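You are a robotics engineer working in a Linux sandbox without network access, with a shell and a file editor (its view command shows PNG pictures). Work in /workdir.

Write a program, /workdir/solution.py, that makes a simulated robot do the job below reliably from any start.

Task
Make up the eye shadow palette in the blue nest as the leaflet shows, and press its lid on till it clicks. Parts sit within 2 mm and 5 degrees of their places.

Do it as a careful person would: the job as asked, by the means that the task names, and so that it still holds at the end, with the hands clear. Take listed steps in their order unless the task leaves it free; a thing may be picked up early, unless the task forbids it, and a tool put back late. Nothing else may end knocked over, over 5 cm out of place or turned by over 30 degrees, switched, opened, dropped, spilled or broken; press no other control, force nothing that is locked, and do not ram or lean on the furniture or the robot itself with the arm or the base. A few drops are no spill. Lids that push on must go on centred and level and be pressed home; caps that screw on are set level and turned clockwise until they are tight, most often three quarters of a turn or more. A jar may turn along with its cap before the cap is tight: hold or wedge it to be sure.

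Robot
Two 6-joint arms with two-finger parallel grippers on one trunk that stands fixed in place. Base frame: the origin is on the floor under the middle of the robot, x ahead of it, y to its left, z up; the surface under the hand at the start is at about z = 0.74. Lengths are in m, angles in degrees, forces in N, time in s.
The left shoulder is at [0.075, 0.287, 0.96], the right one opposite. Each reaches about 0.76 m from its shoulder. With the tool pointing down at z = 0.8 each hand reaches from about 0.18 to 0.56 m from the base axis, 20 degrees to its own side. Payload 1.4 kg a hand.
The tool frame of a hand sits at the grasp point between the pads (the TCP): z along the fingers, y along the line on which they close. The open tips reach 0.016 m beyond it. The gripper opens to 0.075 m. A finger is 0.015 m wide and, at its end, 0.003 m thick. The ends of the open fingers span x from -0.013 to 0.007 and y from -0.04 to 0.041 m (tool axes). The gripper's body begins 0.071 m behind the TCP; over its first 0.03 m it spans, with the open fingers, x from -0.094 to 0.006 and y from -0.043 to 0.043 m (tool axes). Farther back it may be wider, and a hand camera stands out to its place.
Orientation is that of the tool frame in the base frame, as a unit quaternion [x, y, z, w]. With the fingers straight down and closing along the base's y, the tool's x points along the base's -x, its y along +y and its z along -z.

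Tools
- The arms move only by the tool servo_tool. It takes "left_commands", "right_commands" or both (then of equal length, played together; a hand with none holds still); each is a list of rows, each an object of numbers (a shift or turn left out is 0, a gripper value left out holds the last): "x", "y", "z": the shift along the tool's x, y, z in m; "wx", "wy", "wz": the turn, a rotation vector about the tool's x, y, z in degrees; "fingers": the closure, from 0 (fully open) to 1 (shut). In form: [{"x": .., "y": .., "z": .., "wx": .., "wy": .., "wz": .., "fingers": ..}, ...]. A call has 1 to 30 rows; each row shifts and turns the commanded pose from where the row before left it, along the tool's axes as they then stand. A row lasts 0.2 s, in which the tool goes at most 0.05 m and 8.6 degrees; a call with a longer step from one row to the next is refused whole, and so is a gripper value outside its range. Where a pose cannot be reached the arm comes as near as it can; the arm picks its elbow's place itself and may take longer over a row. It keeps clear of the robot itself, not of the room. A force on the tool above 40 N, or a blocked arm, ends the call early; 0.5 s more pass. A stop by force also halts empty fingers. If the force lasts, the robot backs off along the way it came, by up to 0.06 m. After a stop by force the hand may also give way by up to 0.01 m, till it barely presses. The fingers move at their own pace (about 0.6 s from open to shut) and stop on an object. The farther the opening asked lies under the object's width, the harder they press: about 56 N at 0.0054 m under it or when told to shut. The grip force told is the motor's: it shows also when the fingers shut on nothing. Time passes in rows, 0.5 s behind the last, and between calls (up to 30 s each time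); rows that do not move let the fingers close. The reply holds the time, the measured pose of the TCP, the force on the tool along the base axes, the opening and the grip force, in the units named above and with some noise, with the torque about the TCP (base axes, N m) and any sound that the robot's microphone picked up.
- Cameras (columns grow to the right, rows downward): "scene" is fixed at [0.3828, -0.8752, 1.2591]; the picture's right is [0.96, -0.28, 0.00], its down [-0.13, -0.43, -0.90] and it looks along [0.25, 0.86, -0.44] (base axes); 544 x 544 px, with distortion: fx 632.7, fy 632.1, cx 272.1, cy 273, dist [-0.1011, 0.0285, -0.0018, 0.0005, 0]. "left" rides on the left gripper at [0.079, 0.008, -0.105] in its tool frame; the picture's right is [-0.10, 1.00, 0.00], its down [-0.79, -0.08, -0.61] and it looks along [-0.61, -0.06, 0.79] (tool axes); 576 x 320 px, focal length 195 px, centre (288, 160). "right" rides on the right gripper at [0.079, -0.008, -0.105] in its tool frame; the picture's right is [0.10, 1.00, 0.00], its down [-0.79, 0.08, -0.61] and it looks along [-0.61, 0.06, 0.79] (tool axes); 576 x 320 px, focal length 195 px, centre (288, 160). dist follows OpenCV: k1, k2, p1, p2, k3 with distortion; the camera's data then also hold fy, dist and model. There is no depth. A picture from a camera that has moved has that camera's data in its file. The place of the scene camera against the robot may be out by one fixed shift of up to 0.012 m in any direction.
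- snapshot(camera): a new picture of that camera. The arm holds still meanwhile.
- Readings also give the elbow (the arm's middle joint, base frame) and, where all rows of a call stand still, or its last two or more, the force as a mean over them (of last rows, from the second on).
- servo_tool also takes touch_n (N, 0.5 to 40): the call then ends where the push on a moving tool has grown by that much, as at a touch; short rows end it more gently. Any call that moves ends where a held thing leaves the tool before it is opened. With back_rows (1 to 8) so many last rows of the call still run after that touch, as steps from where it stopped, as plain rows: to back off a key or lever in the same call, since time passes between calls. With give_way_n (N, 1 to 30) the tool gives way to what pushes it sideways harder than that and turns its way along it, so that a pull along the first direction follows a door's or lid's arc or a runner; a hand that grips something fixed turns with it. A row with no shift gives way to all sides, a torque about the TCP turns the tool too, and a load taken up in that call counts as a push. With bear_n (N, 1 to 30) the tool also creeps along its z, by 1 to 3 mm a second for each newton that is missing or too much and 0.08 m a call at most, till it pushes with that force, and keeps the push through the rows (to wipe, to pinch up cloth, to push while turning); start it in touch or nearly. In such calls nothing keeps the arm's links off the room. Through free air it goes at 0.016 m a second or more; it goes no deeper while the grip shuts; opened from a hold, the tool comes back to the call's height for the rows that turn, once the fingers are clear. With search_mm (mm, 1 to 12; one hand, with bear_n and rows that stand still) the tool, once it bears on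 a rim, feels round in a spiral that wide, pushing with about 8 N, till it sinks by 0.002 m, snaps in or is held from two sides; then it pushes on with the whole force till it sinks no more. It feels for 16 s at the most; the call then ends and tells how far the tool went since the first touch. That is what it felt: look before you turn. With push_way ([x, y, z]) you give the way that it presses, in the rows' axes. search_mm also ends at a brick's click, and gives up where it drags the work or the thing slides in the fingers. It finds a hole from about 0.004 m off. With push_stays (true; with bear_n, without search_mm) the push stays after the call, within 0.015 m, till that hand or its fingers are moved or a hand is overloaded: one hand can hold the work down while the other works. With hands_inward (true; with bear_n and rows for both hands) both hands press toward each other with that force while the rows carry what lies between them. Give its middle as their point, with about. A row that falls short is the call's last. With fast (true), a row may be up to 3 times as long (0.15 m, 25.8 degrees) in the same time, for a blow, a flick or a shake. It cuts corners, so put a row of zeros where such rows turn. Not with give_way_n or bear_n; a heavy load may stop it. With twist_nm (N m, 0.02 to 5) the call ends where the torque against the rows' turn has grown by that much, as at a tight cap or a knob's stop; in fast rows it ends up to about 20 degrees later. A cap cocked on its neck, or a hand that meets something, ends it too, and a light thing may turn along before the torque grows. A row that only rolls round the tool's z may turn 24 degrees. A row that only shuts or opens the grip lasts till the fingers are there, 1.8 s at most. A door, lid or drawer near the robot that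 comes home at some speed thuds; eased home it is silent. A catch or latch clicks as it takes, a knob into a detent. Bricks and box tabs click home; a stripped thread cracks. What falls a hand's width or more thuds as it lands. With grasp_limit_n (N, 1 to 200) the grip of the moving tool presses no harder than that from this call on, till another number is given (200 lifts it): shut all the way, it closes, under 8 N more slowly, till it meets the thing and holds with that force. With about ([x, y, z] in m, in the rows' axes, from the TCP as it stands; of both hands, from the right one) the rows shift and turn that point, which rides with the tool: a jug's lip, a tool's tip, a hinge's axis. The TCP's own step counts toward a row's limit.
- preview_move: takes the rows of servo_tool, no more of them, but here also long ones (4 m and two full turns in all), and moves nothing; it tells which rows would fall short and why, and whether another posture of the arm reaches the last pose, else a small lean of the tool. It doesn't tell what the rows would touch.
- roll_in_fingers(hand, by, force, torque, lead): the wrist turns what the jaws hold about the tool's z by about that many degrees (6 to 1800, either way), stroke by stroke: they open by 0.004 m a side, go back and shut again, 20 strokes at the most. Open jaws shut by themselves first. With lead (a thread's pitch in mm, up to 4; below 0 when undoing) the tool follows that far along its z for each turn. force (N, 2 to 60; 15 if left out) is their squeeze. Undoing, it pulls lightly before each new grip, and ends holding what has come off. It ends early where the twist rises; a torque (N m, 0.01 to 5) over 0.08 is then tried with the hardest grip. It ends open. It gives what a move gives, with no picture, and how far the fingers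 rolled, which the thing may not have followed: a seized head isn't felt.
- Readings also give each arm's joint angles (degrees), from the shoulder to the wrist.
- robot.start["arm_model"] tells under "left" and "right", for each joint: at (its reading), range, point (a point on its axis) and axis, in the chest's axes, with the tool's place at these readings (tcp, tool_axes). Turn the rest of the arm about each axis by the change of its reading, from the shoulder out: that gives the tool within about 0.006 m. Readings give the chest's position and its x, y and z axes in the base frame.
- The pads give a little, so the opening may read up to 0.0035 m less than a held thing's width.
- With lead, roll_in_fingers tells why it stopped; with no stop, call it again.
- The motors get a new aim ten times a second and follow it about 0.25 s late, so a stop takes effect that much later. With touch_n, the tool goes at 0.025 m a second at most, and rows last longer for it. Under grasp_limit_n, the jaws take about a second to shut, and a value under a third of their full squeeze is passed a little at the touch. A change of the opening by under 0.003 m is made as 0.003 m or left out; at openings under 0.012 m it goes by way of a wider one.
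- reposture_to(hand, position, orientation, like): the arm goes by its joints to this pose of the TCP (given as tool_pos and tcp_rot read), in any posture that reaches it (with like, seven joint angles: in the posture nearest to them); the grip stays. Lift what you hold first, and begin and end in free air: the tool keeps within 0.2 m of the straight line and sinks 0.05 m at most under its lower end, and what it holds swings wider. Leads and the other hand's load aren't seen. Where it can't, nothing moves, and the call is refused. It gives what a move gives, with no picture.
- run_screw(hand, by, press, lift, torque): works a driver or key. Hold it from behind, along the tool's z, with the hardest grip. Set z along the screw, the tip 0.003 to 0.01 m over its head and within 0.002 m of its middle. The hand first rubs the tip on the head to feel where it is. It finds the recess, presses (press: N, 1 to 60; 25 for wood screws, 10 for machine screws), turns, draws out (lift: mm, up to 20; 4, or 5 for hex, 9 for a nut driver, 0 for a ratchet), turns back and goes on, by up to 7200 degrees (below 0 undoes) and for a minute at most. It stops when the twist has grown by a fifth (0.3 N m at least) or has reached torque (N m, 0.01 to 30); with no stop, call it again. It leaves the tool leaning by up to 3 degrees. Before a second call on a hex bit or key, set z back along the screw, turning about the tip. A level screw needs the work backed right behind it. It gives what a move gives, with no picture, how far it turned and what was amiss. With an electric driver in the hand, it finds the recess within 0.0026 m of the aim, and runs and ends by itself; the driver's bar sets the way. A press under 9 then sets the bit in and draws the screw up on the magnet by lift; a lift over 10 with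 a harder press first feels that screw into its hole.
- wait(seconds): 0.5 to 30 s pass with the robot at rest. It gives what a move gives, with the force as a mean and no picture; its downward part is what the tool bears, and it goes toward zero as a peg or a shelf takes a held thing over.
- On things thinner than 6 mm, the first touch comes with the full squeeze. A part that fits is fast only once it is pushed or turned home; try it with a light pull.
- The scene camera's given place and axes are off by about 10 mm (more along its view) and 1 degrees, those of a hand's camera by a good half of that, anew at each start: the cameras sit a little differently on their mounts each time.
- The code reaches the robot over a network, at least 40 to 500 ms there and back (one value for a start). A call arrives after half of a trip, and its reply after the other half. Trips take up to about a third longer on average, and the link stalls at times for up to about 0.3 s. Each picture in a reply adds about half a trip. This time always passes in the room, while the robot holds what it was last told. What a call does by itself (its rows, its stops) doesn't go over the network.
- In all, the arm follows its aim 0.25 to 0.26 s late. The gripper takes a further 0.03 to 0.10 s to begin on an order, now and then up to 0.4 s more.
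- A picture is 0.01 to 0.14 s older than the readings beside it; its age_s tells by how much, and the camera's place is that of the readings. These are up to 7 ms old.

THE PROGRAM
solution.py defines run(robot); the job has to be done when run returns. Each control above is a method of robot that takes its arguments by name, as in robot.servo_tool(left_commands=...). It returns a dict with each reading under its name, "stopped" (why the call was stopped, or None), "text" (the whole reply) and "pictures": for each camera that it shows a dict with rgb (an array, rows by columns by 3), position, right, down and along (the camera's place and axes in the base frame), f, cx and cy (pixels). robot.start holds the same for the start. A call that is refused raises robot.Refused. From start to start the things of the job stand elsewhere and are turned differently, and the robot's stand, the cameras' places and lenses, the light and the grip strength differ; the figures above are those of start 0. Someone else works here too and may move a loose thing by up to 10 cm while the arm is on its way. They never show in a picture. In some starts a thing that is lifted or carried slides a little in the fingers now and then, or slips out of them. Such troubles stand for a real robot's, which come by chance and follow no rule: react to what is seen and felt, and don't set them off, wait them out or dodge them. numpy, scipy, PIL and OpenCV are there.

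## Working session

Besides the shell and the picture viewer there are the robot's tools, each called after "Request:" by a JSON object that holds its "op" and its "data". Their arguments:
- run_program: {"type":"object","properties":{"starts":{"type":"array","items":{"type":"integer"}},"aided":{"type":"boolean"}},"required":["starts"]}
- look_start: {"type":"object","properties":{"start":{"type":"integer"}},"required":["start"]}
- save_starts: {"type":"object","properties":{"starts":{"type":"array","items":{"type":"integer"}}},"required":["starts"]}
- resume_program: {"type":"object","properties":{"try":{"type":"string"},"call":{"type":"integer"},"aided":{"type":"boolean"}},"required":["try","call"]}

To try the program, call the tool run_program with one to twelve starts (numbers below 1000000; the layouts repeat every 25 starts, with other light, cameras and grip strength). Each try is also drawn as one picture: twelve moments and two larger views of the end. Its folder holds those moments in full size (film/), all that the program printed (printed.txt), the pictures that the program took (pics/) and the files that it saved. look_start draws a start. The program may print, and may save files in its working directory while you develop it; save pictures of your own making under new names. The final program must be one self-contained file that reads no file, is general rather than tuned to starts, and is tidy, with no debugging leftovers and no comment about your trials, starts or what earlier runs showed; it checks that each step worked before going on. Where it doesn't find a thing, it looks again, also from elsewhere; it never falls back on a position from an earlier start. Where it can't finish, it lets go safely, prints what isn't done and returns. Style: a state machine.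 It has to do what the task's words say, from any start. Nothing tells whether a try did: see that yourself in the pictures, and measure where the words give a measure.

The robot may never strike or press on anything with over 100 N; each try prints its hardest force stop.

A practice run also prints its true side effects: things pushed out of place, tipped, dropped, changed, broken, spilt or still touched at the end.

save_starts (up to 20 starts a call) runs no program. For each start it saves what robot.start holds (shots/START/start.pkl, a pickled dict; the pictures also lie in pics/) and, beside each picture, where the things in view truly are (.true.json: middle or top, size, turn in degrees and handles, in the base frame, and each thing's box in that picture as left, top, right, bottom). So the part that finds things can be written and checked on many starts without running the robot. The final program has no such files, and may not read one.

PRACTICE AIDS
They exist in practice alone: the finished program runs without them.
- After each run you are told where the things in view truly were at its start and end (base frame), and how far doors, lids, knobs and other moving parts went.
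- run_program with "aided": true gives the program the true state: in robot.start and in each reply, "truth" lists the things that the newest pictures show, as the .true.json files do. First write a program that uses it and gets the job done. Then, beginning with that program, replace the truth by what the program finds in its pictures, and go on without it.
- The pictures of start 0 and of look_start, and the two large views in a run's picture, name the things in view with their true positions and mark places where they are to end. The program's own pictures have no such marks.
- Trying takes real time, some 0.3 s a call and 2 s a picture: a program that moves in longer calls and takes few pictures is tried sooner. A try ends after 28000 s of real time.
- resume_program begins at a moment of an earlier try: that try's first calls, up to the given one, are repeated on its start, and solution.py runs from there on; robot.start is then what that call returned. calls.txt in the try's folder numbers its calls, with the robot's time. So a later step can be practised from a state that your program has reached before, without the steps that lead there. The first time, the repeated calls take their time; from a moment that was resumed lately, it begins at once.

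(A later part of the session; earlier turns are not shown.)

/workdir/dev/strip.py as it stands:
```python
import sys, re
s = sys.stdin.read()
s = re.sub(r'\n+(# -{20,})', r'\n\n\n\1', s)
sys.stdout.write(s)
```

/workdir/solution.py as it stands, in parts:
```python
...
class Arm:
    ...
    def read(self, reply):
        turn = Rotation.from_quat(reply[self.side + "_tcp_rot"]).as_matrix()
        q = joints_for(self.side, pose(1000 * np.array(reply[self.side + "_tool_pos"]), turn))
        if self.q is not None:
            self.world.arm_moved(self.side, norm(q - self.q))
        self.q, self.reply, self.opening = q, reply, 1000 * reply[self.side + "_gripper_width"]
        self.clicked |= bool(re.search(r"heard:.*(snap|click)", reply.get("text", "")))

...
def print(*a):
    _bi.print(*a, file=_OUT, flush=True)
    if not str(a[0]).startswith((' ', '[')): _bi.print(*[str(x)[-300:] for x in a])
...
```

```bash
cd /workdir && cat dev/build.sh && dev/build.sh final && wc solution.py && awk 'length>120' solution.py | head; grep -n "TRACE\|DEV\|nopress\|pickle\|open(" solution.py | head; python -c "import ast;ast.parse(open('solution.py').read());print('ok')"
```

```text
#!/bin/bash
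# build.sh [final]  : concatenates src into solution.py (with dev tail unless final)
cd /workdir
if [ "$1" = final ]; then cat src/*.py | grep -v -e 'TRACE(' -e '# DEV' | python dev/strip.py > solution.py
else (cat src/*.py; echo "STATES_='survey search approach grasp bring put_aside inspect press finish give_up'.split()"; cat dev/tail.py; [ -n "$1" ] && cat "$1") > solution.py; fi
python -c "import ast;ast.parse(open('solution.py').read())"
 1668  9937 78734 solution.py
ok
```

```bash
cd /workdir && sed -n 1,420p solution.py
```

```text
"""Makes up the eye shadow palette in the blue nest and presses its lid on.

Everything is found and followed by fitting edge models to the hand cameras' pictures. A Kalman filter keeps the
things' poses together with the errors of the arms' readings. The state machine, Job, then takes the parts in the
leaflet's order (case, insert, the six pans by the nest's colour strip, applicator, lid):

    survey -> choose -> approach -> (feel) -> centre -> grasp -> bring -> (gauge) -> insert -> inspect -> choose ...
    choose -> press -> finish, once all parts are in

search finds what is lost, put_aside allows a new grip, and give_up ends the job safely.
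"""
import collections
import copy
import functools
import itertools
import re

import cv2
import numpy as np
from scipy.spatial.transform import Rotation


# ---------------------------------------------------------------- poses (4 x 4; mm and degrees)


def pose(at=(0, 0, 0), turn=None):
    T = np.eye(4)
    T[:3, 3] = at
    if turn is not None:
        T[:3, :3] = turn
    return T


def shift(x=0.0, y=0.0, z=0.0):
    return pose((x, y, z))


def _turn(i, j, degrees):
    c, s = np.cos(np.radians(degrees)), np.sin(np.radians(degrees))
    T = np.eye(4)
    T[i, i], T[i, j], T[j, i], T[j, j] = c, -s, s, c
    return T


def rx(degrees):
    return _turn(1, 2, degrees)


def ry(degrees):
    return _turn(2, 0, degrees)


def rz(degrees):
    return _turn(0, 1, degrees)


def inv(T):
    return pose(-T[:3, :3].T @ T[:3, 3], T[:3, :3].T)


def carry(T, points):
    return np.asarray(points, float) @ T[:3, :3].T + T[:3, 3]


def from_vector(v):
    """Pose of a shift v[:3] and a rotation vector v[3:]."""
    return pose(v[:3], Rotation.from_rotvec(np.radians(v[3:])).as_matrix())


def to_vector(T):
    return np.r_[T[:3, 3], np.degrees(Rotation.from_matrix(T[:3, :3]).as_rotvec())]


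def gap(A, B):
    """Where B lies in A's frame, as a vector."""
    return to_vector(inv(A) @ B)


def yaw_of(T):
    return np.degrees(np.arctan2(T[1, 0], T[0, 0]))


def tilt_of(T):
    return np.degrees(np.arccos(np.clip(T[2, 2], -1, 1)))


def slopes_of(T):
    """How steeply the frame's x and y axes rise or fall."""
    return np.abs(np.degrees(np.arcsin(np.clip(T[2, :2], -1, 1))))


def flat(x, y, z, yaw):
    return shift(x, y, z) @ rz(yaw)


def levelled(T):
    return flat(*T[:3, 3], yaw_of(T))


def wrap(degrees, period=360.0):
    return (degrees + period / 2) % period - period / 2


def norm(v):
    return float(np.linalg.norm(v))


def spread(*sigmas):
    return np.diag(np.square(np.asarray(sigmas, float)))


def transfer(T):
    """Maps a small motion of a frame to that of the frame at T within it."""
    R, (x, y, z) = T[:3, :3], np.radians(T[:3, 3])
    A = np.zeros((6, 6))
    A[:3, :3] = A[3:, 3:] = R.T
    A[:3, 3:] = -R.T @ np.array([[0, -z, y], [z, 0, -x], [-y, x, 0]])
    return A


def moved_spread(cov, T):
    A = transfer(T)
    return A @ cov @ A.T


def rectangle(w, h, x=0.0, y=0.0, z=0.0):
    return np.array([[x - w / 2, y - h / 2, z], [x + w / 2, y - h / 2, z],
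                     [x + w / 2, y + h / 2, z], [x - w / 2, y + h / 2, z]])


def overlap(corners, others):
    """Whether two convex outlines meet, as seen from above."""
    return cv2.intersectConvexConvex(np.float32(corners[:, :2]), np.float32(others[:, :2]))[0] > 0


def block(w, h, depth, x=0.0, y=0.0, z=0.0):
    return np.vstack([rectangle(w, h, x, y, z), rectangle(w, h, x, y, z - depth)])


# ---------------------------------------------------------------- the arms' kinematics

SIDE = {"left": 1, "right": -1}
DOWN = pose(turn=np.diag([-1.0, 1.0, -1.0]))
WRIST_TO_TCP = shift(44.0, 0, 166.3)
UPPER_ARM, FOREARM = 264.0, norm((245.0, 60.0))
FOREARM_BEND = np.degrees(np.arctan2(60.0, 245.0))
JOINT_LOW = np.array([-148.0, -88, 21, -88, -88, -118])
JOINT_HIGH = np.array([148.0, 118, 175, 88, 88, 118])


def shoulder(side):
    return np.array([60.0, 300.0 * SIDE[side], 960.0])


def forward(side, q):
    elbow = pose(shoulder(side)) @ rz(q[0]) @ shift(x=20) @ ry(q[1]) @ shift(z=UPPER_ARM)
    wrist = elbow @ ry(q[2] - 90) @ shift(245, 0, 60) @ ry(q[3] - 90) @ shift(z=-74)
    return wrist @ rx(q[4]) @ rz(q[5]) @ DOWN @ WRIST_TO_TCP


def joints_for(side, T, least_elbow=FOREARM_BEND):
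    """The joint angles for a tool pose; where it is too far away, those that reach out toward it."""
    wrist = (T @ inv(WRIST_TO_TCP))[:3, 3] - shoulder(side)
    base = np.degrees(np.arctan2(wrist[1], wrist[0]))
    R = rz(-base) @ T @ DOWN
    pitch, sway, roll = np.degrees([np.arctan2(R[0, 2], R[2, 2]), np.arcsin(np.clip(-R[1, 2], -1, 1)),
                                    np.arctan2(R[1, 0], R[1, 1])])
    x = np.hypot(*wrist[:2]) - 20 + 74 * np.sin(np.radians(pitch))
    z = wrist[2] + 74 * np.cos(np.radians(pitch))
    cosine = np.clip((x * x + z * z - UPPER_ARM ** 2 - FOREARM ** 2) / (2 * UPPER_ARM * FOREARM), -1, 1)
    bend = max(np.arccos(cosine), np.radians(least_elbow - FOREARM_BEND))
    upper = np.degrees(np.arctan2(x, z) - np.arctan2(FOREARM * np.sin(bend), UPPER_ARM + FOREARM * np.cos(bend)))
    elbow = np.degrees(bend) + FOREARM_BEND
    return np.array([base, upper, elbow, pitch + 180 - upper - elbow, sway, roll])


def jacobian(side, q):
    """The tool's motion in its own frame for one degree of each joint."""
    T = forward(side, q)
    return np.array([gap(T, forward(side, q + 0.01 * e)) * 100 for e in np.eye(6)]).T


def leeway(q):
    """How many degrees the joint nearest to its limit has left, or how many mm of reach, whichever is less."""
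    reach, longest = (UPPER_ARM + FOREARM) * np.cos(np.radians(np.array([q[2], JOINT_LOW[2]]) - FOREARM_BEND) / 2)
    return float(min(np.minimum(q - JOINT_LOW, JOINT_HIGH - q).min(), longest - reach))


def trunk_gap(tool):
    """How far the gripper and the wrist stay from the robot's trunk."""
    return float((carry(tool, [(-46, 0, -62), (40, 0, -167)])[:, 0] - (253, 209)).min() + max(tool[2, 3] - 760, 0) / 4)


def sweep(side, q0, q1):
    """Joint angles that carry the tool round the shoulder, at an even height and tilt."""
    ends = []
    for q in (q0, q1):
        T, heading = forward(side, q), q[0] + q[5]
        x, y, z = T[:3, 3] - shoulder(side)
        polar = np.array([np.degrees(np.arctan2(y, x)), np.hypot(x, y), z, heading])
        ends.append((polar, pose(turn=(rz(-heading) @ T)[:3, :3])))
    (start, tilt), (end, last_tilt) = ends
    count = int(np.ceil(max(np.abs(q1 - q0).max() / 6, 1)))
    path = []
    for share in np.arange(1, count) / count:
        bearing, radius, z, heading = start + share * (end - start)
        turn = rz(heading - bearing) @ tilt @ from_vector(share * gap(tilt, last_tilt))
        facing = pose(shoulder(side)) @ rz(bearing)
        nearer = (joints_for(side, facing @ shift(r, 0, z) @ turn) for r in np.arange(radius, 150, -5))
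        path.append(next((q for q in nearer if q[2] > min(q0[2], q1[2], 35) - 1), q0 + share * (q1 - q0)))
    return [np.clip(q, JOINT_LOW, JOINT_HIGH) for q in path] + [q1]


# ---------------------------------------------------------------- fitting edge models to pictures


class View:
    """A picture with its lens, and a mask of what hides the things looked for.

    Its layers are red, green, blue, and a faint reddish tint that tells the case's rim from its reflections.
    """

    def __init__(self, picture, balance=1.0):
        self.paint(picture["rgb"] * balance)
        self.burnt = picture["rgb"] > 249
        self.f = float(picture["f"])
        self.centre = np.array([picture["cx"], picture["cy"]], float) - 0.5
        self.hidden = np.zeros(self.rgb.shape[:2], np.uint8)

    def paint(self, rgb):
        self.rgb = rgb.astype(np.float32)
        self.layers = np.dstack([self.rgb, np.clip(self.rgb @ np.float32([2, -1, -1]), -12, 12)])

    def expecting(self, colour):
        """The view with its overexposed channels filled in, wherever the others agree with this colour."""
        if colour is None:
            return self
        view, rgb, glare = copy.copy(self), self.rgb.copy(), self.burnt.any(-1)
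        seen, burnt, colour = rgb[glare], self.burnt[glare], np.array(colour, float)
        clear = colour * ~burnt
        level = np.where(burnt.all(1), 1.02, (seen * clear).sum(1) / np.maximum((clear ** 2).sum(1), 1))
        excess = seen - level[:, None] * colour
        agrees = (level < 1.3) & (np.where(burnt, excess, np.abs(excess)).max(1) < 0.2 * norm(colour - colour.mean()))
        rgb[glare] = seen + agrees[:, None] * burnt * np.maximum(-excess, 0)
        view.paint(rgb)
        return view

    def project(self, points):
        return points[..., :2] / np.maximum(points[..., 2:], 1.0) * self.f + self.centre

    def cover(self, shapes, margin=2, base=None):
        """The mask with convex shapes (corner points in the camera's frame) added."""
        mask = np.zeros_like(self.hidden)
        for points in shapes:
            hull = cv2.convexHull(np.round(self.project(points) * 8).astype(np.int32))
            cv2.fillConvexPoly(mask, hull, 1, shift=3)
        if margin:
            mask = cv2.dilate(mask, cv2.getStructuringElement(cv2.MORPH_ELLIPSE, (2 * margin + 1,) * 2))
        return mask | (self.hidden if base is None else base)

    def shows(self, uv, mask, border=3):
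        h, w = mask.shape
        inside = ((uv > border) & (uv < (w - 1 - border, h - 1 - border))).all(-1)
        u = np.clip(np.round(uv[..., 0]).astype(int), 0, w - 1)
        v = np.clip(np.round(uv[..., 1]).astype(int), 0, h - 1)
        return inside & (mask[v, u] == 0)

    def sample(self, uv, method):
        grid = uv.reshape(uv.shape[0], -1, 2).astype(np.float32)
        out = cv2.remap(self.layers, grid[..., 0], grid[..., 1], method, borderMode=cv2.BORDER_REPLICATE)
        return out.reshape(uv.shape[:-1] + (4,))

    def colours(self, uv):
        return self.sample(uv, cv2.INTER_LINEAR)[..., :3]


class Trace:
    """Points along a model's edges at one pose, with the steps in colour found across them.

    An edge is (start, end, weights): weights . layers rises by about 1 or more from its right
    side to its left side, as seen from the camera.
    """

    STEP = 0.5

    def __init__(self, view, model, T, mask):
        edges = model(inv(T)[:3, 3])
        a, b, weights = (np.array([e[i] for e in edges], float) for i in range(3))
        length = np.linalg.norm(view.project(carry(T, b)) - view.project(carry(T, a)), axis=1)
        length = np.clip(length, 1.0, 600.0)
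        count = np.clip((length - 3) / 2.5, length > 3.5, 60).astype(int)
        edge = np.repeat(np.arange(len(edges)), count)
        rank = np.arange(len(edge)) - np.repeat(np.cumsum(count) - count, count)
        trim = np.minimum(1.5 / length[edge], 0.5)
        share = trim + (1 - 2 * trim) * (rank + 0.5) / count[edge]
        X = a[edge] + share[:, None] * (b - a)[edge]
        P = carry(T, X)
        uv = view.project(P)
        along = view.project(carry(T, X + 1e-3 * (b - a)[edge])) - uv
        keep = view.shows(uv, mask) & (P[:, 2] > 20)
        self.view, self.mask = view, mask
        self.edge, self.weights, X, P, self.uv, along = (v[keep] for v in (edge, weights[edge], X, P, uv, along))
        self.fellows = np.bincount(self.edge)[self.edge]
        self.along = along / np.linalg.norm(along, axis=1, keepdims=True)
        self.normal = np.c_[self.along[:, 1], -self.along[:, 0]]
        slope = np.c_[self.normal, -(self.normal * P[:, :2]).sum(1) / P[:, 2]] * (view.f / P[:, 2:])
        slope = slope @ T[:3, :3]
        self.jacobian = np.c_[slope, np.radians(np.cross(X, slope))]

    def steps(self, reach):
        """Offsets across the edges, and the height of the step that peaks at each (else 0)."""
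        s = np.arange(-reach - 1.25, reach + 1.3, self.STEP)
        line = self.uv[:, None] + s[None, :, None] * self.normal[:, None]
        band = line[:, :, None] + np.array([-1.0, 0.0, 1.0])[:, None] * self.along[:, None, None]
        level = np.einsum("nstc,nc->ns", self.view.sample(band, cv2.INTER_CUBIC), self.weights) / 3
        rise = level[:, 3:] - level[:, :-3]
        before, here, after = rise[:, :-2], rise[:, 1:-1], rise[:, 2:]
        offset = (s[3:] + s[:-3])[1:-1] / 2
        peak = (here >= before) & (here > after) & (here > 0.35)
        peak &= self.view.shows(self.uv[:, None] + offset[None, :, None] * self.normal[:, None], self.mask, 1)
        fine = 0.5 * (before - after) / np.minimum(before - 2 * here + after, -1e-6)
        return offset + self.STEP * np.clip(fine, -1, 1), np.where(peak, here, 0.0)

    def nearest(self, reach):
        offset, height = self.steps(reach)
        best = (np.sqrt(height) * np.exp(-0.5 * (offset / reach) ** 2)).argmax(1)
        rows = np.arange(len(best))
        return offset[rows, best], np.minimum(height[rows, best], 1.0)

    def likeliest(self, cov, rng):
        """The change of pose, within the spread cov, that brings most points onto steps."""
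        sigma = np.sqrt(np.einsum("ni,ij,nj->n", self.jacobian, cov, self.jacobian))
        reach = float(np.ceil(np.clip(3 * np.percentile(sigma, 85), 3, 36)))
        rows = np.arange(len(sigma))[::max(1, len(sigma) // 220)]
        height = np.minimum(self.steps(reach)[1][rows], 1.0).astype(np.float32)
        say = self.fellows[rows] ** -0.5 / np.sum(self.fellows[rows] ** -0.5)
        J, information = self.jacobian[rows], np.linalg.inv(cov)
        root = np.linalg.cholesky(cov)
        pool = np.zeros((1, 6))
        scatter, blur = root * 1.2, max(1.0, reach / 7)
        for _ in range(6):
            near = height.copy()
            for k in range(1, int(2.5 * blur / self.STEP) + 1):
                fade = np.exp(-0.5 * (k * self.STEP / blur) ** 2)
                np.maximum(near[:, k:], fade * height[:, :-k], out=near[:, k:])
                np.maximum(near[:, :-k], fade * height[:, k:], out=near[:, :-k])
            near -= near.mean(1, keepdims=True)
            near[:, 0] = near[:, -1] = 0
            parents = pool[rng.integers(len(pool), size=1500)]
            trials = np.vstack([pool, parents + rng.normal(size=parents.shape) @ scatter.T])
            cell = np.clip(np.round((trials @ J.T + reach) / self.STEP).astype(int), 0, near.shape[1] - 1)
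            oddness = np.einsum("ni,ij,nj->n", trials, information, trials)
            score = near[np.arange(len(rows)), cell] @ say - 0.006 * oddness
            pool = trials[np.argsort(-score)[:40]]
            blur = max(0.8, blur * 0.7)
            scatter = np.linalg.cholesky(np.linalg.inv(information / 0.5 + J.T @ J / len(J) / (0.5 * blur ** 2)))
        return pool[0]


class Fit:
    """A fitted pose T in the camera's frame, and the share and count of the edge points that agree.

    What the picture alone says of a change d from the guess costs d.information.d / 2 - pull.d.
    """

    def __init__(self, T, cov, share=0.0, count=0, information=None, pull=None):
        self.T, self.cov, self.share, self.count = T, cov, share, count
        self.information, self.pull = information, pull

    def good(self, share=0.6, count=20):
        return self.share >= share and self.count >= count


def fit(view, model, guess, cov, mask=None, head_start=np.eye(4)):
    """Refines the pose guess (camera frame; spread cov in the model's frame) against the picture."""
    mask = view.hidden if mask is None else mask
    information, T = np.linalg.inv(cov), guess @ head_start
    rng = np.random.default_rng(0)
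    for scale in (1.0, 0.1):
        trace = Trace(view, model, T, mask)
        if len(trace.uv) < 6:
            return Fit(guess, cov)
        T = T @ from_vector(trace.likeliest(cov * scale, rng))
    for reach, softness in ((2.5, 1.0), (2.0, 0.6), (1.5, 0.45), (1.5, 0.4)):
        trace = Trace(view, model, T, mask)
        if len(trace.uv) < 6:
            return Fit(guess, cov)
        offset, height = trace.nearest(reach)
        J, change, drift = trace.jacobian, np.zeros(6), gap(guess, T)
        trust = height / (0.3 ** 2 + trace.fellows * 0.12 ** 2)
        for _ in range(5):
            weight = trust / (1 + ((offset - J @ change) / softness) ** 2) ** 2
            H = information + (J.T * weight) @ J
            change = np.linalg.solve(H, J.T @ (weight * offset) - information @ drift)
        T = T @ from_vector(change)
    agree = (np.abs(offset - J @ change) < 0.8) & (height > 0.5)
    in_glare = ~agree & view.shows(trace.uv, ~view.burnt.all(-1))
    share = float(np.average(agree, weights=trace.fellows ** -0.5 * np.where(in_glare, 0.2, 1)))
    return Fit(T, np.linalg.inv(H), share, int(agree.sum()), H - information, H @ gap(guess, T))


# ---------------------------------------------------------------- what the things look like
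# Every thing's frame sits in the middle of its top, with x along its length and z up.
# A model gives the edges that show from a place of the eye in that frame.

BRIGHT, BLUISH, MAROON = np.array([[1 / 3, 1 / 3, 1 / 3, 0], [-1, 0, 1, 0], [0, 0, 0, 1]])
SHADES = {"cream": (237, 221, 198), "pink": (229, 155, 169), "gold": (230, 172, 74),
          "brown": (149, 96, 69), "purple": (127, 88, 169), "green": (108, 172, 122)}
COLOURS = {**SHADES, "applicator": (230, 194, 173)}
COLUMNS = {shade: 26.0 * (k - 2.5) for k, shade in enumerate(SHADES)}
POCKET_Y, STRIP_Y, WELL_Y, GROOVE_Y = 7.9, -38.7, 6.95, -15.65


def outline(corners, weights):
    """Edges round a polygon whose corners run anticlockwise; weights rise toward its inside."""
    return [(corners[k - 1], corners[k], weights) for k in range(len(corners))]


def faces_eye(a, b, eye):
    return (b[1] - a[1]) * (eye[0] - a[0]) - (b[0] - a[0]) * (eye[1] - a[1]) > 0
```

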